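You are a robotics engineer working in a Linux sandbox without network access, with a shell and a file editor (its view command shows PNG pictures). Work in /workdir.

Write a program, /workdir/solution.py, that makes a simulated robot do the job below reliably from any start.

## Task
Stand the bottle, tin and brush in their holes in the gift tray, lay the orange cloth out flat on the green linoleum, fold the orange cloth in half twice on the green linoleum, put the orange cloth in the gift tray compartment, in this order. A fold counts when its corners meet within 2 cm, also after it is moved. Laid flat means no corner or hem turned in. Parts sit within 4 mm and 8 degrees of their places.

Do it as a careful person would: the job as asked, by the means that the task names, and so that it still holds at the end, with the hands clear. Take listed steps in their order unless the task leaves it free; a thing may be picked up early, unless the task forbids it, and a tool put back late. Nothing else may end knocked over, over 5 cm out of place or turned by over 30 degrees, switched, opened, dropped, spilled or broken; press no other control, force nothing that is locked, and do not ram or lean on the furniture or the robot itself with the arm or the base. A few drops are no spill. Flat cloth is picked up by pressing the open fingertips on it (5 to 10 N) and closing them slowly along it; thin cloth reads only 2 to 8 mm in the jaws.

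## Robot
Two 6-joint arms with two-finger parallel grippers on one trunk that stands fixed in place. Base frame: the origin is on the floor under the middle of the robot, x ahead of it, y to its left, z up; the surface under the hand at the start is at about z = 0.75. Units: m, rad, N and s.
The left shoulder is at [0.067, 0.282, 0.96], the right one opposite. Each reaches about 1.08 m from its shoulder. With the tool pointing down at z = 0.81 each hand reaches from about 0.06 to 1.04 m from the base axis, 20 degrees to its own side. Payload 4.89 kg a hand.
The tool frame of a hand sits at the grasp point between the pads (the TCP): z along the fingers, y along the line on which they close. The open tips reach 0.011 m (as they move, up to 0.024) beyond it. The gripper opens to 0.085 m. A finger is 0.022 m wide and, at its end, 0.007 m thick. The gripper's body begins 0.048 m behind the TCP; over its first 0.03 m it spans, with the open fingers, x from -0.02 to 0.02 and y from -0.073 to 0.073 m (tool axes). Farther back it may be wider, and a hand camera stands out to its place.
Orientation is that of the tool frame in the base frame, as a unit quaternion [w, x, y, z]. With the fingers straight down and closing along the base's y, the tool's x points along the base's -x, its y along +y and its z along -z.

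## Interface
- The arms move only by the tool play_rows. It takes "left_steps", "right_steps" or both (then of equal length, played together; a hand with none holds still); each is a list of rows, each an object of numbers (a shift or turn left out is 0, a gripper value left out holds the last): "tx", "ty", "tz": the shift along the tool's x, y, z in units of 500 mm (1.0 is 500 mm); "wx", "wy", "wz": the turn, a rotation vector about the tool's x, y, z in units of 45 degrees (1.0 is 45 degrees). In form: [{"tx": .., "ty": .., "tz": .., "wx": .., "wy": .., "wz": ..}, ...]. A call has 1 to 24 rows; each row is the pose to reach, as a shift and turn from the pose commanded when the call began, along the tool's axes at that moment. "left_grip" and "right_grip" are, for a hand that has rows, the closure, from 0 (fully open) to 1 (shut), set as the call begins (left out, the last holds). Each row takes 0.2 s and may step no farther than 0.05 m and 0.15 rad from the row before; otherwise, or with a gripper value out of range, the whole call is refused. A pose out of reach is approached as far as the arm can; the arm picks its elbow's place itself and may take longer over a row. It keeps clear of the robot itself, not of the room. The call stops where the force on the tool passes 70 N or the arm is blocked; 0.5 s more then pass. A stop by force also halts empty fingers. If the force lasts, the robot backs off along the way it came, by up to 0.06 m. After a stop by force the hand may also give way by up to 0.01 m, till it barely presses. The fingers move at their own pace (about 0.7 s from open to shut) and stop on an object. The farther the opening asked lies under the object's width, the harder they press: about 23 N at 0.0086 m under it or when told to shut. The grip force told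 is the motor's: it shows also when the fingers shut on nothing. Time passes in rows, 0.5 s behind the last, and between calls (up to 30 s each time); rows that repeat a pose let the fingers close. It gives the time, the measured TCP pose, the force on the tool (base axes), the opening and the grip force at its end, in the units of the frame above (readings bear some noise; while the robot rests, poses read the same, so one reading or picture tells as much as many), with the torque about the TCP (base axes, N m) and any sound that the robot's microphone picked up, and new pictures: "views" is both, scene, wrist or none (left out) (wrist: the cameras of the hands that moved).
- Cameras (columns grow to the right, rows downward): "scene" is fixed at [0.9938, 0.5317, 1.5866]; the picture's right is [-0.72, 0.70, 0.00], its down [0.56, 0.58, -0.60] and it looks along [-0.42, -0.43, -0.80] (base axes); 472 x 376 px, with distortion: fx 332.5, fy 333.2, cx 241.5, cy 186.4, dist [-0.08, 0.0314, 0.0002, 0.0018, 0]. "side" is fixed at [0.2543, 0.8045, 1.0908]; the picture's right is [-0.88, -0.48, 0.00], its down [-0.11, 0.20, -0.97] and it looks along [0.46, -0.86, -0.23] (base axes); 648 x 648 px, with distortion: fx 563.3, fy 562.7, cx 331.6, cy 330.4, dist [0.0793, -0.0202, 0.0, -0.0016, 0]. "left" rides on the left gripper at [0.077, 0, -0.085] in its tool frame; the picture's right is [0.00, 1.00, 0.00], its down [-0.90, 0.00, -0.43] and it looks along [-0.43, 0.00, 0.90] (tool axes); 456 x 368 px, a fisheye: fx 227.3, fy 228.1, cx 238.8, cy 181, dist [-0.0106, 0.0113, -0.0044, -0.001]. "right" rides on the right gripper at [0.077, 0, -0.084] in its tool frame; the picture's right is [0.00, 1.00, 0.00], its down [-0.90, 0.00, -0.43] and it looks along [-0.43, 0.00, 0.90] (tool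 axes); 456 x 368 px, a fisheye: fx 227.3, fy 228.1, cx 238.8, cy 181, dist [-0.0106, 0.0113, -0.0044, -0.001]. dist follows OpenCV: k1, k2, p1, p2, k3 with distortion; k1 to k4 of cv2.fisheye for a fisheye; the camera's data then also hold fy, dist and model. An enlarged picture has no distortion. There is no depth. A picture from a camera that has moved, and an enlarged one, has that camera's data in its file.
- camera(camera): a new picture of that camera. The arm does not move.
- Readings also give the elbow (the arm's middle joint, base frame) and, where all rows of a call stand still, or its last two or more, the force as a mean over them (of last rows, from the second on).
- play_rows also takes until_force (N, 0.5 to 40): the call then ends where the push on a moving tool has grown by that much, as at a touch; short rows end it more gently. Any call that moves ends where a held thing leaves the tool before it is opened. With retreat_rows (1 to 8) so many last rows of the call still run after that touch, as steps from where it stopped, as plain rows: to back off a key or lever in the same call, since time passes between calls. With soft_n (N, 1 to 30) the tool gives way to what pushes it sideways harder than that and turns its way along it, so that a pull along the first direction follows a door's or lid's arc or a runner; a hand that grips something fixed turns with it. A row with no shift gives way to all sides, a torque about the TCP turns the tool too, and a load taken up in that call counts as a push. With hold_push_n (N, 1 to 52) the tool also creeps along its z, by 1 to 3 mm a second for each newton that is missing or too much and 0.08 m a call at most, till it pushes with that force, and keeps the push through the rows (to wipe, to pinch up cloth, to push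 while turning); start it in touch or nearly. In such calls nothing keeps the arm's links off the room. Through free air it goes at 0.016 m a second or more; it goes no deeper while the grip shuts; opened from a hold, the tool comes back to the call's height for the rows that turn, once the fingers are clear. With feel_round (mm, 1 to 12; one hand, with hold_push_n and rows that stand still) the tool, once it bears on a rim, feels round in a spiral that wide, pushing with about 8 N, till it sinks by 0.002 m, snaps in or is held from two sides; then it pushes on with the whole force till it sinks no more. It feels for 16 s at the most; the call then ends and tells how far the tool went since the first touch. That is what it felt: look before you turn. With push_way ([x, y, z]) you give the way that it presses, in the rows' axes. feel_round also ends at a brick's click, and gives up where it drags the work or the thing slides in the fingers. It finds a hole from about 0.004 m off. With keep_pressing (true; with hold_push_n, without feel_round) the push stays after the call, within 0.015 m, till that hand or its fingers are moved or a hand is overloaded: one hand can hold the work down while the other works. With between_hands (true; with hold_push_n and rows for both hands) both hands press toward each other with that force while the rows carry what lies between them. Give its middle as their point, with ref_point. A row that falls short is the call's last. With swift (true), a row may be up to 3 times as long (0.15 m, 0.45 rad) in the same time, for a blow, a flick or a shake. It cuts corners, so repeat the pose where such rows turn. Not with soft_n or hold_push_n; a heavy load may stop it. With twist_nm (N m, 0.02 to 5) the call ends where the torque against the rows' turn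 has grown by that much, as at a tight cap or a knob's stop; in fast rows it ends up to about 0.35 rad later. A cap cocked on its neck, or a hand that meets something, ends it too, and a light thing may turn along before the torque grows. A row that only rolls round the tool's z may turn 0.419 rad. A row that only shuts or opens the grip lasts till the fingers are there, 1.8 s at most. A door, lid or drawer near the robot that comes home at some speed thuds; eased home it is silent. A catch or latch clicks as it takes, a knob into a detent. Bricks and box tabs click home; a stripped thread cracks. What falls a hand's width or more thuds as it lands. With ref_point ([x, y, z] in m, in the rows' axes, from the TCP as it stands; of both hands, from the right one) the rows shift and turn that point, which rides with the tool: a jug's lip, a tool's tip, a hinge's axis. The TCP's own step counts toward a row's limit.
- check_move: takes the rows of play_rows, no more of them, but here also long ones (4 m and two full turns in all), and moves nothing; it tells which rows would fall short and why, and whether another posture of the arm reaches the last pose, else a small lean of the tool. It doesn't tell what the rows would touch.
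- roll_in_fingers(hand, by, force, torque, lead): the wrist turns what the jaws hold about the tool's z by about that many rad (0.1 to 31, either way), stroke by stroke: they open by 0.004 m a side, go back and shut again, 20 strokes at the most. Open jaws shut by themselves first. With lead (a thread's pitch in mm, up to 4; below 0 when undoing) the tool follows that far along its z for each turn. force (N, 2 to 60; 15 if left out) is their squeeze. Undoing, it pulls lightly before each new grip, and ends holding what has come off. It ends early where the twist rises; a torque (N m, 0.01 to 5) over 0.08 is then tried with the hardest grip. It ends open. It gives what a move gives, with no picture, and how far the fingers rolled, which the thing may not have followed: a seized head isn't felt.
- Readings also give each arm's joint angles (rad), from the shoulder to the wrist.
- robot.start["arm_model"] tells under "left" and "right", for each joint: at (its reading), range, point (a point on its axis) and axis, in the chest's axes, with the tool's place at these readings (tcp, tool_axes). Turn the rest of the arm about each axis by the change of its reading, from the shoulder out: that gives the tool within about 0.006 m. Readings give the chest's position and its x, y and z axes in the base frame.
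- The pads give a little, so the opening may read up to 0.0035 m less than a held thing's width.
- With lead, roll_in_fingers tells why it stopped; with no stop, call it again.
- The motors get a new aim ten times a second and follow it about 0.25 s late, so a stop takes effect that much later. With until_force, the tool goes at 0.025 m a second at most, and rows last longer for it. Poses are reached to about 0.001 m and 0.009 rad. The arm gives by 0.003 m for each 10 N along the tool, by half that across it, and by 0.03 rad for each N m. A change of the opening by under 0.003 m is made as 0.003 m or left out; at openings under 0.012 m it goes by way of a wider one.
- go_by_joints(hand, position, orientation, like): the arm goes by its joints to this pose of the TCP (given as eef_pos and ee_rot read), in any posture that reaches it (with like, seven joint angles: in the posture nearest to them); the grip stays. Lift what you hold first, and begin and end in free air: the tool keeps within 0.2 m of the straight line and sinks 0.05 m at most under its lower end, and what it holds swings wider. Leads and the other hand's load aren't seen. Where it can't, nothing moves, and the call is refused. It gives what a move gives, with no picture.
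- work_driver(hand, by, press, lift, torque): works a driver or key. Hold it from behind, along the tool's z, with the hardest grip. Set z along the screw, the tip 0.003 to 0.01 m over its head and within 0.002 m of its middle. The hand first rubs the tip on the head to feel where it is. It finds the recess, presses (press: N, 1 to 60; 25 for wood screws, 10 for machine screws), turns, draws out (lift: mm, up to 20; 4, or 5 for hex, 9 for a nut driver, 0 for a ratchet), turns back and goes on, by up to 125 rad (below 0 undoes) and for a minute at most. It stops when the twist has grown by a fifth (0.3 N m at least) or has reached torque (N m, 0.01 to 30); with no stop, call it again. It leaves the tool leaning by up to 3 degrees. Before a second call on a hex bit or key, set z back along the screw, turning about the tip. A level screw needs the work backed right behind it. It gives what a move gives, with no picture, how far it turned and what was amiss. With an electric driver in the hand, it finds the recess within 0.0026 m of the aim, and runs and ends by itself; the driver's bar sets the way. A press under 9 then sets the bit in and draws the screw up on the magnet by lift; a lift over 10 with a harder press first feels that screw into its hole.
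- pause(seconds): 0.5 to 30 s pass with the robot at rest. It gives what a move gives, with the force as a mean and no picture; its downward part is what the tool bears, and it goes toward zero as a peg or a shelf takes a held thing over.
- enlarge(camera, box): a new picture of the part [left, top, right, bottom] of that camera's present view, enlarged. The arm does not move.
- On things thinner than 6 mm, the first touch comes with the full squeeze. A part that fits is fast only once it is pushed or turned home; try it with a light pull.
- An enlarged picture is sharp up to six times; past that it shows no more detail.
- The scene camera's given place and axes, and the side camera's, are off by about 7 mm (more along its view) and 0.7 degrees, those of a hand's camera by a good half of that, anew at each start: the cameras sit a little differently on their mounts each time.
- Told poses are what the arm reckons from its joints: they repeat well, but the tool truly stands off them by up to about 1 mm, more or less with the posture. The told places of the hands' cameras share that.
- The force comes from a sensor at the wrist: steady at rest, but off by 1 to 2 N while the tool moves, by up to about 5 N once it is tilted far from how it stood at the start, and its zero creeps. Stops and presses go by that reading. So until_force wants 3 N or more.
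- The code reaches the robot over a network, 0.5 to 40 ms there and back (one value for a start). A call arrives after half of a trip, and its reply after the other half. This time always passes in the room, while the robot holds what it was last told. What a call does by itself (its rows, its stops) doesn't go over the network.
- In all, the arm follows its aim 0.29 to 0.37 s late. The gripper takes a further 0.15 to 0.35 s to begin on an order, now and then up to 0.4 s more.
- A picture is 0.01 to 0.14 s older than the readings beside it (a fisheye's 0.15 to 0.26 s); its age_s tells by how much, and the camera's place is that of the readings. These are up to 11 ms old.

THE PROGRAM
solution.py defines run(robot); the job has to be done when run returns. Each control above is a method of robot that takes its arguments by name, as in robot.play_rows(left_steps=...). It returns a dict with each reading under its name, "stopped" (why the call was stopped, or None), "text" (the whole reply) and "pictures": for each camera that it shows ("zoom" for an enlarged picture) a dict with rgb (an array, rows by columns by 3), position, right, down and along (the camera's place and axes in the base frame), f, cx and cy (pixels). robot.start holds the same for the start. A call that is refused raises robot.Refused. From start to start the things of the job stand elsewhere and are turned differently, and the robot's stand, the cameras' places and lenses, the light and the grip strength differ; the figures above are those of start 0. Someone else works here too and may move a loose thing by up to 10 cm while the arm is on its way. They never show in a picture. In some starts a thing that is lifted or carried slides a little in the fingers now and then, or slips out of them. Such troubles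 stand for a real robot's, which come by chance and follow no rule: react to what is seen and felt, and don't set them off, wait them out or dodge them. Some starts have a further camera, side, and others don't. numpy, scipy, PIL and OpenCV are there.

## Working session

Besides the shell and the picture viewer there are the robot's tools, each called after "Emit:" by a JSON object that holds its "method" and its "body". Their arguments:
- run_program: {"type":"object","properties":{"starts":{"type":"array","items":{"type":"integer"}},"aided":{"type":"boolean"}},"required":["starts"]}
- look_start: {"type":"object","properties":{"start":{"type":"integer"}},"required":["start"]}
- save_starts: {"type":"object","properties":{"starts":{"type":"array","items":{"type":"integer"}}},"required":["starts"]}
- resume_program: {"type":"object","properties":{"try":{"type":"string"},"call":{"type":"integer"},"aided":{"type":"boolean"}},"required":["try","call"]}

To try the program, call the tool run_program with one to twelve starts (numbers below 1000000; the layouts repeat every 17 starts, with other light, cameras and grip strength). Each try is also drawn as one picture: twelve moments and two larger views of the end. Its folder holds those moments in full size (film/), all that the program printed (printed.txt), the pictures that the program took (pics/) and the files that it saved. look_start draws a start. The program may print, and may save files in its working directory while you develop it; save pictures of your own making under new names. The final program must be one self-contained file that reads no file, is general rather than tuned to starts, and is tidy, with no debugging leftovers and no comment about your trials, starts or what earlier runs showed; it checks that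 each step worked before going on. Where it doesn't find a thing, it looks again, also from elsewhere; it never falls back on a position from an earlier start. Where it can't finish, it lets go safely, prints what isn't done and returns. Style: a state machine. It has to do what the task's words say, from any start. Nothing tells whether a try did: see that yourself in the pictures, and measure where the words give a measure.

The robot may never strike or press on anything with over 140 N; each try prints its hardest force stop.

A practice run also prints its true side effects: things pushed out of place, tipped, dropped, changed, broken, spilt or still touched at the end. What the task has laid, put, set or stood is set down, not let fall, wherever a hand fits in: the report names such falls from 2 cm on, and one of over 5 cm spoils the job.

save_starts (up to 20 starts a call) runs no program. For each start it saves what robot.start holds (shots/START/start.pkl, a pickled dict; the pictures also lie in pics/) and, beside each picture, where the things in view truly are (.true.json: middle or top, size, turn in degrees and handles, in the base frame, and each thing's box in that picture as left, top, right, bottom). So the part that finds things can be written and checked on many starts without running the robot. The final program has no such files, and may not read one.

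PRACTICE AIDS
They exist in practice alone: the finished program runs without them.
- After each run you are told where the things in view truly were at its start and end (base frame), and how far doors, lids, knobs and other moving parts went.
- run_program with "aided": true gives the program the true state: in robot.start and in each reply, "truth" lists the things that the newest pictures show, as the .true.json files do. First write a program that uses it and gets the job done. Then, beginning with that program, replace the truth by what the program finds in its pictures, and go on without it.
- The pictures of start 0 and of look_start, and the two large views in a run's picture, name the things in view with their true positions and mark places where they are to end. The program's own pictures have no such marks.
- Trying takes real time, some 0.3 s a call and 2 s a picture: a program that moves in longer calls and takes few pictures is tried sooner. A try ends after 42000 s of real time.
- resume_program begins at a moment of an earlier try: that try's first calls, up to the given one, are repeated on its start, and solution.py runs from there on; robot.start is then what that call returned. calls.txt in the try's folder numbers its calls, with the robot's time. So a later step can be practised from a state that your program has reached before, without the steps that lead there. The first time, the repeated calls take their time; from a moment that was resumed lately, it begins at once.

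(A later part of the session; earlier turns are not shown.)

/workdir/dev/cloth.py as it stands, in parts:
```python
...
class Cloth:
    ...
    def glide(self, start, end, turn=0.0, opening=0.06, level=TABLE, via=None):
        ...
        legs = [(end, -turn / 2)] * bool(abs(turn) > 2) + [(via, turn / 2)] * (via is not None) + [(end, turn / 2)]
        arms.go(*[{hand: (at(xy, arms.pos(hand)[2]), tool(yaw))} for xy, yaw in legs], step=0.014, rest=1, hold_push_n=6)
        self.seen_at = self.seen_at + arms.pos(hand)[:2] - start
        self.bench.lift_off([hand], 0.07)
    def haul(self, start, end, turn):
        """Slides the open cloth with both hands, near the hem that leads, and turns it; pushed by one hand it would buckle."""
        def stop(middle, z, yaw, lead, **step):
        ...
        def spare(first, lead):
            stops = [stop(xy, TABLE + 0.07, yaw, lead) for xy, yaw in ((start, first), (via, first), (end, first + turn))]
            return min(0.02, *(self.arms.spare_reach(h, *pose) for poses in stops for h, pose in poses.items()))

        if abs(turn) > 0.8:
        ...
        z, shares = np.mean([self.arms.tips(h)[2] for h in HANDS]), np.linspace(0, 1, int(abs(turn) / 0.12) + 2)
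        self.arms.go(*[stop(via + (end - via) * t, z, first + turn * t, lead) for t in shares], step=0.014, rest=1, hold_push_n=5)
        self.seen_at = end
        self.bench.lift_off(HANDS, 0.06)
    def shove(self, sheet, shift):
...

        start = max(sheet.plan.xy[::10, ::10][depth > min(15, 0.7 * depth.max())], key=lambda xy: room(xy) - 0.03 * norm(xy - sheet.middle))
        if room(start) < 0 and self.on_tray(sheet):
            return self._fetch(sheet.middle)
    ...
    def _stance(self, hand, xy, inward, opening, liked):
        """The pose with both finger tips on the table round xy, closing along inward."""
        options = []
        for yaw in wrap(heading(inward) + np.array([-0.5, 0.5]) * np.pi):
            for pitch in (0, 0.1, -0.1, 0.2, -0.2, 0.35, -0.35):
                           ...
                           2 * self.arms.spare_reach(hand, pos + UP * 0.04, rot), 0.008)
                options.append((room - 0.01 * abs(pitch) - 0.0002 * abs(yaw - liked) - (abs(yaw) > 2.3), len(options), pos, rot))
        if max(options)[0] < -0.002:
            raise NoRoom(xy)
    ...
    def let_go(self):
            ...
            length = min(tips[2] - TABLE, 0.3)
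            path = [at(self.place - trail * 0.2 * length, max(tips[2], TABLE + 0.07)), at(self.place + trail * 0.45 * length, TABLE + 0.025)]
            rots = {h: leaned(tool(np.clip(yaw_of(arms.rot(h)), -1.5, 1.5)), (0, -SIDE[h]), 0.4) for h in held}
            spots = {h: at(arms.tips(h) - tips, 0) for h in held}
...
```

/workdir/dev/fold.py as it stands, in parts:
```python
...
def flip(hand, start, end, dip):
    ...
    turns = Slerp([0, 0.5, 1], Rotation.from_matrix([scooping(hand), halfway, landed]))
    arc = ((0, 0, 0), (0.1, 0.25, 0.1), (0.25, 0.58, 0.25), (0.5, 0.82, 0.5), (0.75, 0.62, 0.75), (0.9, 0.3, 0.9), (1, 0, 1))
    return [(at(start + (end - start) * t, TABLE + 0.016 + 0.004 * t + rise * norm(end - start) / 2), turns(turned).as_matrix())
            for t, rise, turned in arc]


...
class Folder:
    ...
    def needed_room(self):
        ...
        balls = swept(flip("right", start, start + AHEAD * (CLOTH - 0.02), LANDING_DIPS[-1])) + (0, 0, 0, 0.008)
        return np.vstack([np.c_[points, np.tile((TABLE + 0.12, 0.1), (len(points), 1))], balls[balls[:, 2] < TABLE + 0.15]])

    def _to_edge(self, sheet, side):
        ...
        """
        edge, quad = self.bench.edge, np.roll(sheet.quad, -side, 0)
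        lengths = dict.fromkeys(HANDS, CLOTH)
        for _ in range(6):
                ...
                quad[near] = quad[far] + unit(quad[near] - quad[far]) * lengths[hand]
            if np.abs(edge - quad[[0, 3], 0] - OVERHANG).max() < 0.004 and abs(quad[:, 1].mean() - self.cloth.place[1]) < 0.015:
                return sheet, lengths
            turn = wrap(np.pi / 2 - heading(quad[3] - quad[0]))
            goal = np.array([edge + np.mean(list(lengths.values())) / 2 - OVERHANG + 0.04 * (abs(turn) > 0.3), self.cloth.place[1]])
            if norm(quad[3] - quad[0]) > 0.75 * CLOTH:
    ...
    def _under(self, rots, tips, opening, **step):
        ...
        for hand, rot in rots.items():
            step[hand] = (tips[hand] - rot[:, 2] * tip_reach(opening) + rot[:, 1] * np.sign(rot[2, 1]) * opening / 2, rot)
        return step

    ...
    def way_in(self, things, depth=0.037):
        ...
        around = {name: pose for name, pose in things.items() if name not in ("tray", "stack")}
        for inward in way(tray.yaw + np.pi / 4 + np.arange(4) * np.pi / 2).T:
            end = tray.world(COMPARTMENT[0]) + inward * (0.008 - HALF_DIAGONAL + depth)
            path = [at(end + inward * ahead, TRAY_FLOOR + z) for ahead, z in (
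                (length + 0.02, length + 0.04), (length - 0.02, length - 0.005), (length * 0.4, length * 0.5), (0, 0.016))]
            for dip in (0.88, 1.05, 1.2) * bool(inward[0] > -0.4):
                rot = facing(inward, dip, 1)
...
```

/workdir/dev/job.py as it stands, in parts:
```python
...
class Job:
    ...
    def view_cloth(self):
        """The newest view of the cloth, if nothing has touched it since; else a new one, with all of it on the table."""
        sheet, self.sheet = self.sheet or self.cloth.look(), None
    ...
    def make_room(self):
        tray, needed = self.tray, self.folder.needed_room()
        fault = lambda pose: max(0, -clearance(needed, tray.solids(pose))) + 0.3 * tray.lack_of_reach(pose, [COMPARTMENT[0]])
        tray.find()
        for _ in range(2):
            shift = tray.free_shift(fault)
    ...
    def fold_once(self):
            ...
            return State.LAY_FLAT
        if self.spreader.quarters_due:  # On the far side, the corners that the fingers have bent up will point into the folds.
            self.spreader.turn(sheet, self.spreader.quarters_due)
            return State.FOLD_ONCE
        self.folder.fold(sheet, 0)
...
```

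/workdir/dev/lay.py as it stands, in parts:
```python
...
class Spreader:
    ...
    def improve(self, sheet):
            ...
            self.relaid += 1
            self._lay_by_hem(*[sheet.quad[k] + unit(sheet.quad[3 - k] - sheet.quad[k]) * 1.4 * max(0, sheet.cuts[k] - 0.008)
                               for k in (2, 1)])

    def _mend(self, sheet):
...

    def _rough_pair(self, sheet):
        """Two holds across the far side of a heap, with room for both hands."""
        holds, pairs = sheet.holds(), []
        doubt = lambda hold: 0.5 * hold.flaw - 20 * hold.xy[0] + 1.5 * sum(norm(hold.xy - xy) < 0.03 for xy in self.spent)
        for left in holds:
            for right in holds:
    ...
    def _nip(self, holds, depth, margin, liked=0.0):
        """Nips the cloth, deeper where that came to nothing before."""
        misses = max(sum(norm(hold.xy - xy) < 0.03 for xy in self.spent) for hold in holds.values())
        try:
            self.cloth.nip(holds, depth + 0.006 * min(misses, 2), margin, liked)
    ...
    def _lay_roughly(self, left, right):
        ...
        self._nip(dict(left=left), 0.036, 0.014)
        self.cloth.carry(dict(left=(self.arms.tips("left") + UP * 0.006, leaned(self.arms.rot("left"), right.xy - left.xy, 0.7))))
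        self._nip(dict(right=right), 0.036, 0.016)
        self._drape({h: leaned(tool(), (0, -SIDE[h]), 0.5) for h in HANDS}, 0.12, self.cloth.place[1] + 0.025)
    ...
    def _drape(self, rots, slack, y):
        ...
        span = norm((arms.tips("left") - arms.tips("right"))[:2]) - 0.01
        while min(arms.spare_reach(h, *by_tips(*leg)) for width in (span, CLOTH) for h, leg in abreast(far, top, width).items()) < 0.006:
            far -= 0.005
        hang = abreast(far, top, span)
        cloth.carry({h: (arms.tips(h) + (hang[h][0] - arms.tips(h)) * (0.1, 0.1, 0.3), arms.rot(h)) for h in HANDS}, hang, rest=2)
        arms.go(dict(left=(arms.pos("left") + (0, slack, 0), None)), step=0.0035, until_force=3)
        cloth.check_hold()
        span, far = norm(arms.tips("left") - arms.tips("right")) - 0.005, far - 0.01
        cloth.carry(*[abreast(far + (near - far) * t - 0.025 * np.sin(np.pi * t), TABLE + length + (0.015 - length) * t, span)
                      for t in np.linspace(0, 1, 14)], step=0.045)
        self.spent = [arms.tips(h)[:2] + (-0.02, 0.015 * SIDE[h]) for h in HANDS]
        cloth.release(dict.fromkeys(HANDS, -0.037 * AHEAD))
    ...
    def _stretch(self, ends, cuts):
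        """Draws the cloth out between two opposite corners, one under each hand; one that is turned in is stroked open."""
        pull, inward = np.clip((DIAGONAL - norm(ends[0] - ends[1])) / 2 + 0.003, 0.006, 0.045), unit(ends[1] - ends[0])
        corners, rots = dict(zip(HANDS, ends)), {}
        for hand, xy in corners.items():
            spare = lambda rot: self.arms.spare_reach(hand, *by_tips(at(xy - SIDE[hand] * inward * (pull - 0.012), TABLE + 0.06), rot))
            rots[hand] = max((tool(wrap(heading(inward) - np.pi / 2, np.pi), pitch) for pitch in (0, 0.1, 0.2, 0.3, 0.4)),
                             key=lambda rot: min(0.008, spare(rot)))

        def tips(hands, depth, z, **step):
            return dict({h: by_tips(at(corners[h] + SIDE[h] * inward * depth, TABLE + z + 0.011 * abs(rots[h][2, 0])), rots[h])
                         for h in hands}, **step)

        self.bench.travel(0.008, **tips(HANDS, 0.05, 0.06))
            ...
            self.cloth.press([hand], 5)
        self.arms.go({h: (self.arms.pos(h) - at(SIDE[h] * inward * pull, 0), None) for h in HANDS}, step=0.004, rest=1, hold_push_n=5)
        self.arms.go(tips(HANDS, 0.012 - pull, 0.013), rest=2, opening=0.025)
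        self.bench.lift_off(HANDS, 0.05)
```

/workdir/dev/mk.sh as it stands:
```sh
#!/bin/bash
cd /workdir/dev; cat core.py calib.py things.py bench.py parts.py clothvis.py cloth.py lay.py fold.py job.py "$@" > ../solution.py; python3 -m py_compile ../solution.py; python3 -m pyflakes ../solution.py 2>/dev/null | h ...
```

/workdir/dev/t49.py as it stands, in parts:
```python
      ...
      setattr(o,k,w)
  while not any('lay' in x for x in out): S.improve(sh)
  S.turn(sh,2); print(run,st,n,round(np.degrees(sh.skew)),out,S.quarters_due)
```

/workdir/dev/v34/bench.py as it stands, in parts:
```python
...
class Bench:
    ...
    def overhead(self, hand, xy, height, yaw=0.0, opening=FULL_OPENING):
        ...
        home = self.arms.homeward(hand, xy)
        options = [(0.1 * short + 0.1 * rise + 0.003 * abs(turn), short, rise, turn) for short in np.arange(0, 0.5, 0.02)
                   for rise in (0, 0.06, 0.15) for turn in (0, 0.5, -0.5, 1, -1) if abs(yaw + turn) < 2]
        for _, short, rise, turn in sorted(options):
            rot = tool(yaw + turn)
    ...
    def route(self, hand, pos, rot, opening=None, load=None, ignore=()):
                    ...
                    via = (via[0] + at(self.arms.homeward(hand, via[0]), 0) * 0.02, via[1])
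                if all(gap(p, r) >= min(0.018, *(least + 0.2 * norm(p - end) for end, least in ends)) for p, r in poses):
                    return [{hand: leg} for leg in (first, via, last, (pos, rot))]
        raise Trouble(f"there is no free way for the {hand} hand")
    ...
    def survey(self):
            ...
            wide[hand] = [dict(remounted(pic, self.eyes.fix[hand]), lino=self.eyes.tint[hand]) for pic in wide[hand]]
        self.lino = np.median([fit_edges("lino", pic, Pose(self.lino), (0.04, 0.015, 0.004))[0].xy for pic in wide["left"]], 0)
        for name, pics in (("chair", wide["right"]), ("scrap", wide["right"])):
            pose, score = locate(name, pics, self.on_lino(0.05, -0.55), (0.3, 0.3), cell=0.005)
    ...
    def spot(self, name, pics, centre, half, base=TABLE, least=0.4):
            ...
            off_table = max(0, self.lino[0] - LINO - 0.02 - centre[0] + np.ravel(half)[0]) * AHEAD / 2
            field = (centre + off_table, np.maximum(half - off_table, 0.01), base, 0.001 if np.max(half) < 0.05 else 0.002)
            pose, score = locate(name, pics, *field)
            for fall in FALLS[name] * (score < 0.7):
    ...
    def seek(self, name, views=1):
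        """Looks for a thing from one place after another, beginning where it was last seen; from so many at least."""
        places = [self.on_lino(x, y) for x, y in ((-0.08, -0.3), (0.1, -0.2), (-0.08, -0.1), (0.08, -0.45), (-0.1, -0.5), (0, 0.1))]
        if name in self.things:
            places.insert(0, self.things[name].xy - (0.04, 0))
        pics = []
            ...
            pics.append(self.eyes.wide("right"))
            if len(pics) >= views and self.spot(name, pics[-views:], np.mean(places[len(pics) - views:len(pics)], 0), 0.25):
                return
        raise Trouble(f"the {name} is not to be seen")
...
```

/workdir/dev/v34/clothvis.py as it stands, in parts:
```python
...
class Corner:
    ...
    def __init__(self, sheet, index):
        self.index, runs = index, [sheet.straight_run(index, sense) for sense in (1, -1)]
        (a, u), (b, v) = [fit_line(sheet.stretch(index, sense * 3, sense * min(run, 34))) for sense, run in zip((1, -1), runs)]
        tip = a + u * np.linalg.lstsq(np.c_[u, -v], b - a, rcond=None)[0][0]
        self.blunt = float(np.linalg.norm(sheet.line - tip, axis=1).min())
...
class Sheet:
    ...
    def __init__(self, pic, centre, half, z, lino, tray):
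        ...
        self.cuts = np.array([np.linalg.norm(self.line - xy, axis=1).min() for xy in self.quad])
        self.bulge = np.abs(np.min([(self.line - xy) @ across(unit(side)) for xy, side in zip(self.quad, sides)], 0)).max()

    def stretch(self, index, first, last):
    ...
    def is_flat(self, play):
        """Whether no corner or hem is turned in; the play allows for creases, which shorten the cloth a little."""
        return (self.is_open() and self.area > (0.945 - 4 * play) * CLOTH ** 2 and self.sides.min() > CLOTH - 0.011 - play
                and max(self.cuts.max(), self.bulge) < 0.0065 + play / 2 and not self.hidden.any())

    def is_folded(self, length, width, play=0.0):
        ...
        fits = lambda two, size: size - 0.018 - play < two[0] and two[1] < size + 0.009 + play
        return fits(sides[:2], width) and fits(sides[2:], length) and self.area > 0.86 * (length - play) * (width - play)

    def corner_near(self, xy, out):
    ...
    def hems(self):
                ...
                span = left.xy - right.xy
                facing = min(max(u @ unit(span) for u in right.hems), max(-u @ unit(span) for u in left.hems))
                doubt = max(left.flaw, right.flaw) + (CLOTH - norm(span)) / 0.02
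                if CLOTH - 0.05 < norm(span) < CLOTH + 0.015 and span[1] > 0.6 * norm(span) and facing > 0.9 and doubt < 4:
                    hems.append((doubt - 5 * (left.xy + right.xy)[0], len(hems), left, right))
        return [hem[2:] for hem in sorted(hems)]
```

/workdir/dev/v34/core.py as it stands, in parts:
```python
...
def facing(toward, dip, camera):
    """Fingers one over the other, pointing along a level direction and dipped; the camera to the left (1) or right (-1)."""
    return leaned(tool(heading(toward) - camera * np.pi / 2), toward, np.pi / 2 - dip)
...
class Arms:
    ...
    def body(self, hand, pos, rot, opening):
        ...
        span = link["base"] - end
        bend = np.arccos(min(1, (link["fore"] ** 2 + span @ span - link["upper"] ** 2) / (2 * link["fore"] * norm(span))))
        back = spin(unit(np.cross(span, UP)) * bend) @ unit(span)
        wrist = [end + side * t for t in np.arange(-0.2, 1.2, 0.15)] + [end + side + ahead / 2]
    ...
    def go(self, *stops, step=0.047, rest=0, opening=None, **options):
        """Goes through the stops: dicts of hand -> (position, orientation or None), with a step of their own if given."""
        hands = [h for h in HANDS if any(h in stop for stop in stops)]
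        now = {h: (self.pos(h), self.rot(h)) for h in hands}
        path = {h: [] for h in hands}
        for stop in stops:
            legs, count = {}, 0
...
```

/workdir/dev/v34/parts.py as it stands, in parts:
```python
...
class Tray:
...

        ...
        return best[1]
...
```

```bash
cd /workdir/dev; export PYTHONPATH=$PYTHONPATH:/workdir/dev:/workdir; ./mk.sh spy.py var.py; python3 dry.py > /tmp/dry_before.txt 2>&1; python3 t49.py > /tmp/t49_before.txt; python3 t52.py > /tmp/t52_before.txt; mkdir -p v35; cp core.py calib.py things.py bench.py parts.py clothvis.py cloth.py lay.py fold.py job.py v35/
cat > e39.py <<'EOF'
from ed1 import sub
sub('core.py','''pointing along a level direction and dipped; the camera to the left (1) or right (-1)."""''','''pointing along a level way and dipped; the camera to the left (1) or right (-1)."""''')
sub('core.py','''        bend = np.arccos(min(1, (link["fore"] ** 2 + span @ span - link["upper"] ** 2) / (2 * link["fore"] * norm(span))))
''','''        upper, fore = link["upper"], link["fore"]
        bend = np.arccos(min(1, (fore ** 2 + span @ span - upper ** 2) / (2 * fore * norm(span))))
''')
sub('core.py','''(position, orientation or None), with a step of their own if given."""''','''(position, orientation or None), perhaps with their own step."""''')
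sub('core.py','''        path = {h: [] for h in hands}
''','''        path, swing = {h: [] for h in hands}, 0.3 if options.get("swift") else 0.14
''')
sub('core.py','''norm(turn) / (0.3 if options.get("swift") else 0.14))''','''norm(turn) / swing)''')
sub('things.py','''(-1, -0.002), 0.65), (0.089, "black",''','''(-1, -0.002), 0.65),
               (0.089, "black",''')
sub('things.py','''(-1, 0), 0.6), (0.04, "lid", (0.006''','''(-1, 0), 0.6),
                  (0.04, "lid", (0.006''')
sub('things.py','''(-1, 0), 0.35), (0.04, "metal",''','''(-1, 0), 0.35),
                  (0.04, "metal",''')
sub('things.py','''"chair": range(0, 360, 10), "upturned tin": [0], "upturned brush": range(0, 180, 10),
''','''"chair": range(0, 360, 10),
         "upturned tin": [0], "upturned brush": range(0, 180, 10),
''')
sub('things.py','''    return np.maximum(alike, likeness(pic, "glare") * (pic["rgb"][..., 1] > 215)) if colour in ("lid", "seat") else alike
''','''    if colour in ("lid", "seat"):
        return np.maximum(alike, likeness(pic, "glare") * (pic["rgb"][..., 1] > 215))
    return alike
''')
sub('things.py','''    return pose, min(float(agree[kind].sum() / max(seen[kind].sum(), min(20, 0.5 * kind.sum()))) for kind in (lengthwise, ~lengthwise))
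''','''    return pose, min(float(agree[kind].sum() / max(seen[kind].sum(), min(20, 0.5 * kind.sum())))
                     for kind in (lengthwise, ~lengthwise))
''')
sub('things.py','''    return poses + [Pose(Pose(pose.world(COMPARTMENT[0]), pose.yaw + turn).world(np.negative(COMPARTMENT[0])), pose.yaw + turn)
                    for pose in poses for turn in (np.pi / 2, np.pi, -np.pi / 2)]
''','''    middles = [Pose(pose.world(COMPARTMENT[0]), pose.yaw + k * np.pi / 2) for pose in poses for k in (1, 2, -1)]
    return poses + [Pose(middle.world(np.negative(COMPARTMENT[0])), middle.yaw) for middle in middles]
''')
sub('bench.py','''short, rise, turn) for short in np.arange(0, 0.5, 0.02)
                   for rise in (0, 0.06, 0.15) for turn''','''short, rise, turn)
                   for short in np.arange(0, 0.5, 0.02) for rise in (0, 0.06, 0.15)
                   for turn''')
sub('bench.py','''for end, least in ends)) for p, r in poses):''','''for end, least in ends))
                       for p, r in poses):''')
sub('bench.py','''        self.lino = np.median([fit_edges("lino", pic, Pose(self.lino), (0.04, 0.015, 0.004))[0].xy for pic in wide["left"]], 0)
''','''        fits = [fit_edges("lino", pic, Pose(self.lino), (0.04, 0.015, 0.004))[0] for pic in wide["left"]]
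        self.lino = np.median([pose.xy for pose in fits], 0)
''')
sub('bench.py','''            field = (centre + off_table, np.maximum(half - off_table, 0.01), base, 0.001 if np.max(half) < 0.05 else 0.002)
''','''            cell = 0.001 if np.max(half) < 0.05 else 0.002
            field = (centre + off_table, np.maximum(half - off_table, 0.01), base, cell)
''')
sub('bench.py','''        places = [self.on_lino(x, y) for x, y in ((-0.08, -0.3), (0.1, -0.2), (-0.08, -0.1), (0.08, -0.45), (-0.1, -0.5), (0, 0.1))]
''','''        places = [self.on_lino(x, y) for x, y in ((-0.08, -0.3), (0.1, -0.2), (-0.08, -0.1), (0.08, -0.45),
                                                  (-0.1, -0.5), (0, 0.1))]
''')
sub('bench.py','''            if len(pics) >= views and self.spot(name, pics[-views:], np.mean(places[len(pics) - views:len(pics)], 0), 0.25):
''','''            middle = np.mean(places[:len(pics)][-views:], 0)
            if len(pics) >= views and self.spot(name, pics[-views:], middle, 0.25):
''')
sub('parts.py','''        self.bench.travel(FULL_OPENING, right=self.bench.overhead("right", xy, z + 0.18, yaw), left=self.bench.parked("left"))
''','''        over = self.bench.overhead("right", xy, z + 0.18, yaw)
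        self.bench.travel(FULL_OPENING, right=over, left=self.bench.parked("left"))
''')
sub('parts.py','''            self._look_down(guess.xy, guess.base + top, None if guess.fall or guess.base != TABLE else self._plan(name)[1])
''','''            yaw = None if guess.fall or guess.base != TABLE else self._plan(name)[1]
            self._look_down(guess.xy, guess.base + top, yaw)
''')
sub('parts.py','''                options.append((room - 0.01 * abs(abs(pitch) - 0.8) - 0.001 * abs(yaw) - (abs(yaw) > 2.3), pitch, yaw, pos))
''','''                worth = room - 0.01 * abs(abs(pitch) - 0.8) - 0.001 * abs(yaw) - (abs(yaw) > 2.3)
                options.append((worth, pitch, yaw, pos))
''')
sub('parts.py','''                if 0.05 * length > best[0] or clearance(balls, things) < need or balls[:, 0].min() < self.bench.lino[0] - LINO:
                    break
                best = min(best, (fault(Pose(tray.xy + shift, tray.yaw)) + 0.05 * length, shift), key=lambda option: option[0])
''','''                near_edge = balls[:, 0].min() < self.bench.lino[0] - LINO
                if 0.05 * length > best[0] or near_edge or clearance(balls, things) < need:
                    break
                cost = fault(Pose(tray.xy + shift, tray.yaw)) + 0.05 * length
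                if cost < best[0]:
                    best = (cost, shift)
''')
sub('parts.py','''        options = []
        for point, normal in zip(points, normals):''','''        options, fixed = [], self.bench.others("tray", *self.filled)
        for point, normal in zip(points, normals):''')
sub('parts.py','''pos + at(shift, 0), rot, opening, self.bench.others("tray", *self.filled)))''','''pos + at(shift, 0), rot, opening, fixed))''')
sub('clothvis.py','''sense * min(run, 34))) for sense, run in zip((1, -1), runs)]''','''sense * min(run, 34)))
                          for sense, run in zip((1, -1), runs)]''')
sub('clothvis.py','''        self.bulge = np.abs(np.min([(self.line - xy) @ across(unit(side)) for xy, side in zip(self.quad, sides)], 0)).max()
''','''        depths = [(self.line - xy) @ across(unit(side)) for xy, side in zip(self.quad, sides)]
        self.bulge = np.abs(np.min(depths, 0)).max()
''')
sub('clothvis.py','''        return (self.is_open() and self.area > (0.945 - 4 * play) * CLOTH ** 2 and self.sides.min() > CLOTH - 0.011 - play
                and max(self.cuts.max(), self.bulge) < 0.0065 + play / 2 and not self.hidden.any())
''','''        whole = self.area > (0.945 - 4 * play) * CLOTH ** 2 and self.sides.min() > CLOTH - 0.011 - play
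        straight = max(self.cuts.max(), self.bulge) < 0.0065 + play / 2
        return self.is_open() and whole and straight and not self.hidden.any()
''')
sub('clothvis.py','''        return fits(sides[:2], width) and fits(sides[2:], length) and self.area > 0.86 * (length - play) * (width - play)
''','''        whole = self.area > 0.86 * (length - play) * (width - play)
        return whole and fits(sides[:2], width) and fits(sides[2:], length)
''')
sub('clothvis.py','''                if CLOTH - 0.05 < norm(span) < CLOTH + 0.015 and span[1] > 0.6 * norm(span) and facing > 0.9 and doubt < 4:
''','''                abreast = CLOTH - 0.05 < norm(span) < CLOTH + 0.015 and span[1] > 0.6 * norm(span)
                if abreast and in_line > 0.9 and doubt < 4:
''')
sub('clothvis.py','''                facing = min(max(u @ unit(span)''','''                in_line = min(max(u @ unit(span)''')
sub('cloth.py','''        arms.go(*[{hand: (at(xy, arms.pos(hand)[2]), tool(yaw))} for xy, yaw in legs], step=0.014, rest=1, hold_push_n=6)
''','''        stops = [{hand: (at(xy, arms.pos(hand)[2]), tool(yaw))} for xy, yaw in legs]
        arms.go(*stops, step=0.014, rest=1, hold_push_n=6)
''')
sub('cloth.py','''"""Slides the open cloth with both hands, near the hem that leads, and turns it; pushed by one hand it would buckle."""''','''"""Slides and turns the open cloth with both hands near the hem that leads; pushed by one, it would buckle."""''')
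sub('cloth.py','''            stops = [stop(xy, TABLE + 0.07, yaw, lead) for xy, yaw in ((start, first), (via, first), (end, first + turn))]
            return min(0.02, *(self.arms.spare_reach(h, *pose) for poses in stops for h, pose in poses.items()))
''','''            legs = ((start, first), (via, first), (end, first + turn))
            return min(0.02, *(self.arms.spare_reach(h, *pose) for xy, yaw in legs
                               for h, pose in stop(xy, TABLE + 0.07, yaw, lead).items()))
''')
sub('cloth.py','''        self.arms.go(*[stop(via + (end - via) * t, z, first + turn * t, lead) for t in shares], step=0.014, rest=1, hold_push_n=5)
''','''        stops = [stop(via + (end - via) * t, z, first + turn * t, lead) for t in shares]
        self.arms.go(*stops, step=0.014, rest=1, hold_push_n=5)
''')
sub('cloth.py','''        start = max(sheet.plan.xy[::10, ::10][depth > min(15, 0.7 * depth.max())], key=lambda xy: room(xy) - 0.03 * norm(xy - sheet.middle))
''','''        inner = sheet.plan.xy[::10, ::10][depth > min(15, 0.7 * depth.max())]
        start = max(inner, key=lambda xy: room(xy) - 0.03 * norm(xy - sheet.middle))
''')
sub('cloth.py','''                options.append((room - 0.01 * abs(pitch) - 0.0002 * abs(yaw - liked) - (abs(yaw) > 2.3), len(options), pos, rot))
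''','''                worth = room - 0.01 * abs(pitch) - 0.0002 * abs(yaw - liked) - (abs(yaw) > 2.3)
                options.append((worth, len(options), pos, rot))
''')
sub('cloth.py','''max(tips[2], TABLE + 0.07)), at(self.place + trail''','''max(tips[2], TABLE + 0.07)),
                    at(self.place + trail''')
sub('lay.py','''            self._lay_by_hem(*[sheet.quad[k] + unit(sheet.quad[3 - k] - sheet.quad[k]) * 1.4 * max(0, sheet.cuts[k] - 0.008)
                               for k in (2, 1)])
''','''            quad, lost = sheet.quad, 1.4 * np.maximum(0, sheet.cuts - 0.008)
            self._lay_by_hem(*[quad[k] + unit(quad[3 - k] - quad[k]) * lost[k] for k in (2, 1)])
''')
sub('lay.py','''        doubt = lambda hold: 0.5 * hold.flaw - 20 * hold.xy[0] + 1.5 * sum(norm(hold.xy - xy) < 0.03 for xy in self.spent)
''','''        doubt = lambda hold: 0.5 * hold.flaw - 20 * hold.xy[0] + 1.5 * self._misses(hold)
''')
sub('lay.py','''    def _rough_pair(self, sheet):''','''    def _misses(self, hold):
        return sum(norm(hold.xy - xy) < 0.03 for xy in self.spent)

    def _rough_pair(self, sheet):''')
sub('lay.py','''        misses = max(sum(norm(hold.xy - xy) < 0.03 for xy in self.spent) for hold in holds.values())
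''','''        misses = max(map(self._misses, holds.values()))
''')
sub('lay.py','''        self.cloth.carry(dict(left=(self.arms.tips("left") + UP * 0.006, leaned(self.arms.rot("left"), right.xy - left.xy, 0.7))))
''','''        aside = leaned(self.arms.rot("left"), right.xy - left.xy, 0.7)
        self.cloth.carry(dict(left=(self.arms.tips("left") + UP * 0.006, aside)))
''')
sub('lay.py','''        while min(arms.spare_reach(h, *by_tips(*leg)) for width in (span, CLOTH) for h, leg in abreast(far, top, width).items()) < 0.006:
''','''        while any(arms.spare_reach(h, *by_tips(*leg)) < 0.006
                  for width in (span, CLOTH) for h, leg in abreast(far, top, width).items()):
''')
sub('lay.py','''        cloth.carry({h: (arms.tips(h) + (hang[h][0] - arms.tips(h)) * (0.1, 0.1, 0.3), arms.rot(h)) for h in HANDS}, hang, rest=2)
''','''        rise = {h: (arms.tips(h) + (hang[h][0] - arms.tips(h)) * (0.1, 0.1, 0.3), arms.rot(h)) for h in HANDS}
        cloth.carry(rise, hang, rest=2)
''')
sub('lay.py','''        cloth.carry(*[abreast(far + (near - far) * t - 0.025 * np.sin(np.pi * t), TABLE + length + (0.015 - length) * t, span)
                      for t in np.linspace(0, 1, 14)], step=0.045)
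''','''        slope = [(far + (near - far) * t - 0.025 * np.sin(np.pi * t), TABLE + length + (0.015 - length) * t)
                 for t in np.linspace(0, 1, 14)]
        cloth.carry(*[abreast(x, z, span) for x, z in slope], step=0.045)
''')
sub('lay.py','''"""Draws the cloth out between two opposite corners, one under each hand; one that is turned in is stroked open."""''','''"""Draws the cloth out between two opposite corners, one under each hand, stroking a turned-in one open."""''')
sub('lay.py','''        pull, inward = np.clip((DIAGONAL - norm(ends[0] - ends[1])) / 2 + 0.003, 0.006, 0.045), unit(ends[1] - ends[0])
        corners, rots = dict(zip(HANDS, ends)), {}
        for hand, xy in corners.items():
            spare = lambda rot: self.arms.spare_reach(hand, *by_tips(at(xy - SIDE[hand] * inward * (pull - 0.012), TABLE + 0.06), rot))
            rots[hand] = max((tool(wrap(heading(inward) - np.pi / 2, np.pi), pitch) for pitch in (0, 0.1, 0.2, 0.3, 0.4)),
                             key=lambda rot: min(0.008, spare(rot)))

        def tips(hands, depth, z, **step):
            return dict({h: by_tips(at(corners[h] + SIDE[h] * inward * depth, TABLE + z + 0.011 * abs(rots[h][2, 0])), rots[h])
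                         for h in hands}, **step)
''','''        arms, corners, rots = self.arms, dict(zip(HANDS, ends)), {}
        pull, inward = np.clip((DIAGONAL - norm(ends[0] - ends[1])) / 2 + 0.003, 0.006, 0.045), unit(ends[1] - ends[0])
        spot = lambda hand, depth, z: at(corners[hand] + SIDE[hand] * inward * depth, TABLE + z)
        for hand in HANDS:
            choices = [tool(wrap(heading(inward) - np.pi / 2, np.pi), pitch) for pitch in (0, 0.1, 0.2, 0.3, 0.4)]
            farthest = spot(hand, 0.012 - pull, 0.06)
            rots[hand] = max(choices, key=lambda rot: min(0.008, arms.spare_reach(hand, *by_tips(farthest, rot))))

        def tips(hands, depth, z, **step):
            return dict({h: by_tips(spot(h, depth, z + 0.011 * abs(rots[h][2, 0])), rots[h]) for h in hands}, **step)
''')
sub('lay.py','''        self.arms.go({h: (self.arms.pos(h) - at(SIDE[h] * inward * pull, 0), None) for h in HANDS}, step=0.004, rest=1, hold_push_n=5)
        self.arms.go(tips(''','''        apart = {h: (arms.pos(h) - at(SIDE[h] * inward * pull, 0), None) for h in HANDS}
        arms.go(apart, step=0.004, rest=1, hold_push_n=5)
        arms.go(tips(''')
sub('fold.py','''    arc = ((0, 0, 0), (0.1, 0.25, 0.1), (0.25, 0.58, 0.25), (0.5, 0.82, 0.5), (0.75, 0.62, 0.75), (0.9, 0.3, 0.9), (1, 0, 1))
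    return [(at(start + (end - start) * t, TABLE + 0.016 + 0.004 * t + rise * norm(end - start) / 2), turns(turned).as_matrix())
            for t, rise, turned in arc]
''','''    arc = ((0, 0), (0.1, 0.25), (0.25, 0.58), (0.5, 0.82), (0.75, 0.62), (0.9, 0.3), (1, 0))
    radius = norm(end - start) / 2
    return [(at(start + (end - start) * t, TABLE + 0.016 + 0.004 * t + rise * radius), turns(t).as_matrix())
            for t, rise in arc]
''')
sub('fold.py','''        return np.vstack([np.c_[points, np.tile((TABLE + 0.12, 0.1), (len(points), 1))], balls[balls[:, 2] < TABLE + 0.15]])
''','''        over_hems = np.c_[points, np.tile((TABLE + 0.12, 0.1), (len(points), 1))]
        return np.vstack([over_hems, balls[balls[:, 2] < TABLE + 0.15]])
''')
sub('fold.py','''        edge, quad = self.bench.edge, np.roll(sheet.quad, -side, 0)
''','''        edge, y, quad = self.bench.edge, self.cloth.place[1], np.roll(sheet.quad, -side, 0)
''')
sub('fold.py','''abs(quad[:, 1].mean() - self.cloth.place[1]) < 0.015''','''abs(quad[:, 1].mean() - y) < 0.015''')
sub('fold.py','''+ 0.04 * (abs(turn) > 0.3), self.cloth.place[1]])''','''+ 0.04 * (abs(turn) > 0.3), y])''')
sub('fold.py','''            step[hand] = (tips[hand] - rot[:, 2] * tip_reach(opening) + rot[:, 1] * np.sign(rot[2, 1]) * opening / 2, rot)
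''','''            upward = rot[:, 1] * np.sign(rot[2, 1])
            step[hand] = (tips[hand] - rot[:, 2] * tip_reach(opening) + upward * opening / 2, rot)
''')
sub('fold.py','''            path = [at(end + inward * ahead, TRAY_FLOOR + z) for ahead, z in (
                (length + 0.02, length + 0.04), (length - 0.02, length - 0.005), (length * 0.4, length * 0.5), (0, 0.016))]
''','''            path = [at(end + inward * ahead, TRAY_FLOOR + z) for ahead, z in slope]
''')
sub('fold.py','''        for inward in way(tray.yaw''','''        slope = ((length + 0.02, length + 0.04), (length - 0.02, length - 0.005), (length * 0.4, length * 0.5),
                 (0, 0.016))
        for inward in way(tray.yaw''')
sub('job.py','''"""The newest view of the cloth, if nothing has touched it since; else a new one, with all of it on the table."""''','''"""The newest view of the cloth, if untouched since; else a new one, with all of it on the table."""''')
sub('job.py','''        fault = lambda pose: max(0, -clearance(needed, tray.solids(pose))) + 0.3 * tray.lack_of_reach(pose, [COMPARTMENT[0]])
        tray.find()
''','''
        def fault(pose):
            return max(0, -clearance(needed, tray.solids(pose))) + 0.3 * tray.lack_of_reach(pose, [COMPARTMENT[0]])

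        tray.find()
''')
sub('job.py','''        if self.spreader.quarters_due:  # On the far side, the corners that the fingers have bent up will point into the folds.
''','''        if self.spreader.quarters_due:
            # On the far side, the corners that the fingers have bent up will point into the folds.
''')
EOF
python3 e39.py && ./mk.sh && awk 'length>120' ../solution.py | wc -l; wc ../solution.py; ./mk.sh spy.py var.py; python3 dry.py > /tmp/dry_after.txt 2>&1; python3 t49.py > /tmp/t49_after.txt; python3 t52.py > /tmp/t52_after.txt; for k in dry t49 t52; do diff /tmp/${k}_before.txt /tmp/${k}_after.txt | head -5; wc -l /tmp/${k}_after.txt; done
```

```text
Still running in the background as job /tmp/bash_jobs.1000/0efe35611975 (pid 12106).
```

```bash
J=/tmp/bash_jobs.1000/0efe35611975; cat $J/rc 2>/dev/null; cat $J/stdout $J/stderr; ps aux | grep -E 'python3' | grep -v grep | cut -c1-150; ls -la /tmp/*_before.txt /tmp/*_after.txt 2>/dev/null
```

```text
-rw-r--r-- 1 agent agent 1796 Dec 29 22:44 /tmp/dry_before.txt
-rw-r--r-- 1 agent agent    0 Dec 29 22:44 /tmp/t49_before.txt
```

```bash
J=/tmp/bash_jobs.1000/0efe35611975; kill -- -$(cat $J/pid); sleep 1; cd /workdir/dev; export PYTHONPATH=$PYTHONPATH:/workdir/dev:/workdir; ls e39.py v35 2>&1 | head -3; sed -i "s/while not any('lay' in x for x in out): S.improve(sh)/while not any('lay' in x for x in out) and not S._flat(sh): S.improve(sh)/" t49.py; timeout 200 python3 t49.py > /tmp/t49_before.txt; timeout 200 python3 t52.py > /tmp/t52_before.txt; cut -c1-200 /tmp/t49_before.txt
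```

```text
ls: cannot access 'e39.py': No such file or directory
ls: cannot access 'v35': No such file or directory
032 63 42 -12 ['_stretch', '_stretch', '_stretch', 'turn'] 0
032 71 47 -7 ['_stretch', '_stretch', '_stretch', '_comb', 'glide', '_stretch', '_comb', 'glide', '_stretch', '_lay_by_hem', 'turn'] 0
032 66 44 -5 ['_comb', 'glide', '_stretch', '_stretch', '_stretch', '_stretch', '_lay_by_hem', 'turn'] 0
032 66 47 0 ['_stretch', '_stretch', '_stretch', 'turn', '_comb', 'glide', '_stretch', 'turn', '_comb', 'glide', '_stretch', '_lay_by_hem', 'turn'] 0
028 70 61 -1 ['_comb', 'glide', '_stretch', '_stretch', '_stretch', '_stretch', '_lay_by_hem', 'turn'] 0
032 67 48 13 ['_comb', 'glide', '_stretch', '_stretch', '_stretch', '_stretch', '_lay_by_hem', 'turn'] 0
032 66 52 -2 ['_comb', 'glide', '_stretch', '_stretch', '_stretch', '_stretch', 'turn', '_comb', 'glide', '_stretch', '_stretch', 'turn', '_comb', 'glide', '_stretch', '_stretch', '_lay_by_hem', 'turn
028 74 104 0 ['_comb', 'glide', '_stretch', '_stretch', '_stretch', '_stretch', '_comb', 'glide', '_stretch', '_stretch', '_comb', 'glide', '_stretch', '_stretch', '_lay_by_hem', 'turn'] 0
```

```bash
ls -la /tmp/bash_jobs.1000/0efe35611975/
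```

```text
total 20
drwx------ 2 agent agent 4096 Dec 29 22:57 .
drwx------ 4 agent agent 4096 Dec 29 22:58 ..
-rw-r--r-- 1 agent agent    6 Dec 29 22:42 pid
-rw-r--r-- 1 agent agent    4 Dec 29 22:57 rc
-rw-r--r-- 1 agent agent    0 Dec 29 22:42 stderr
-rw-r--r-- 1 agent agent    0 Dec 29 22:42 stdout
-rw-r--r-- 1 agent agent  313 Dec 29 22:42 waiter
```

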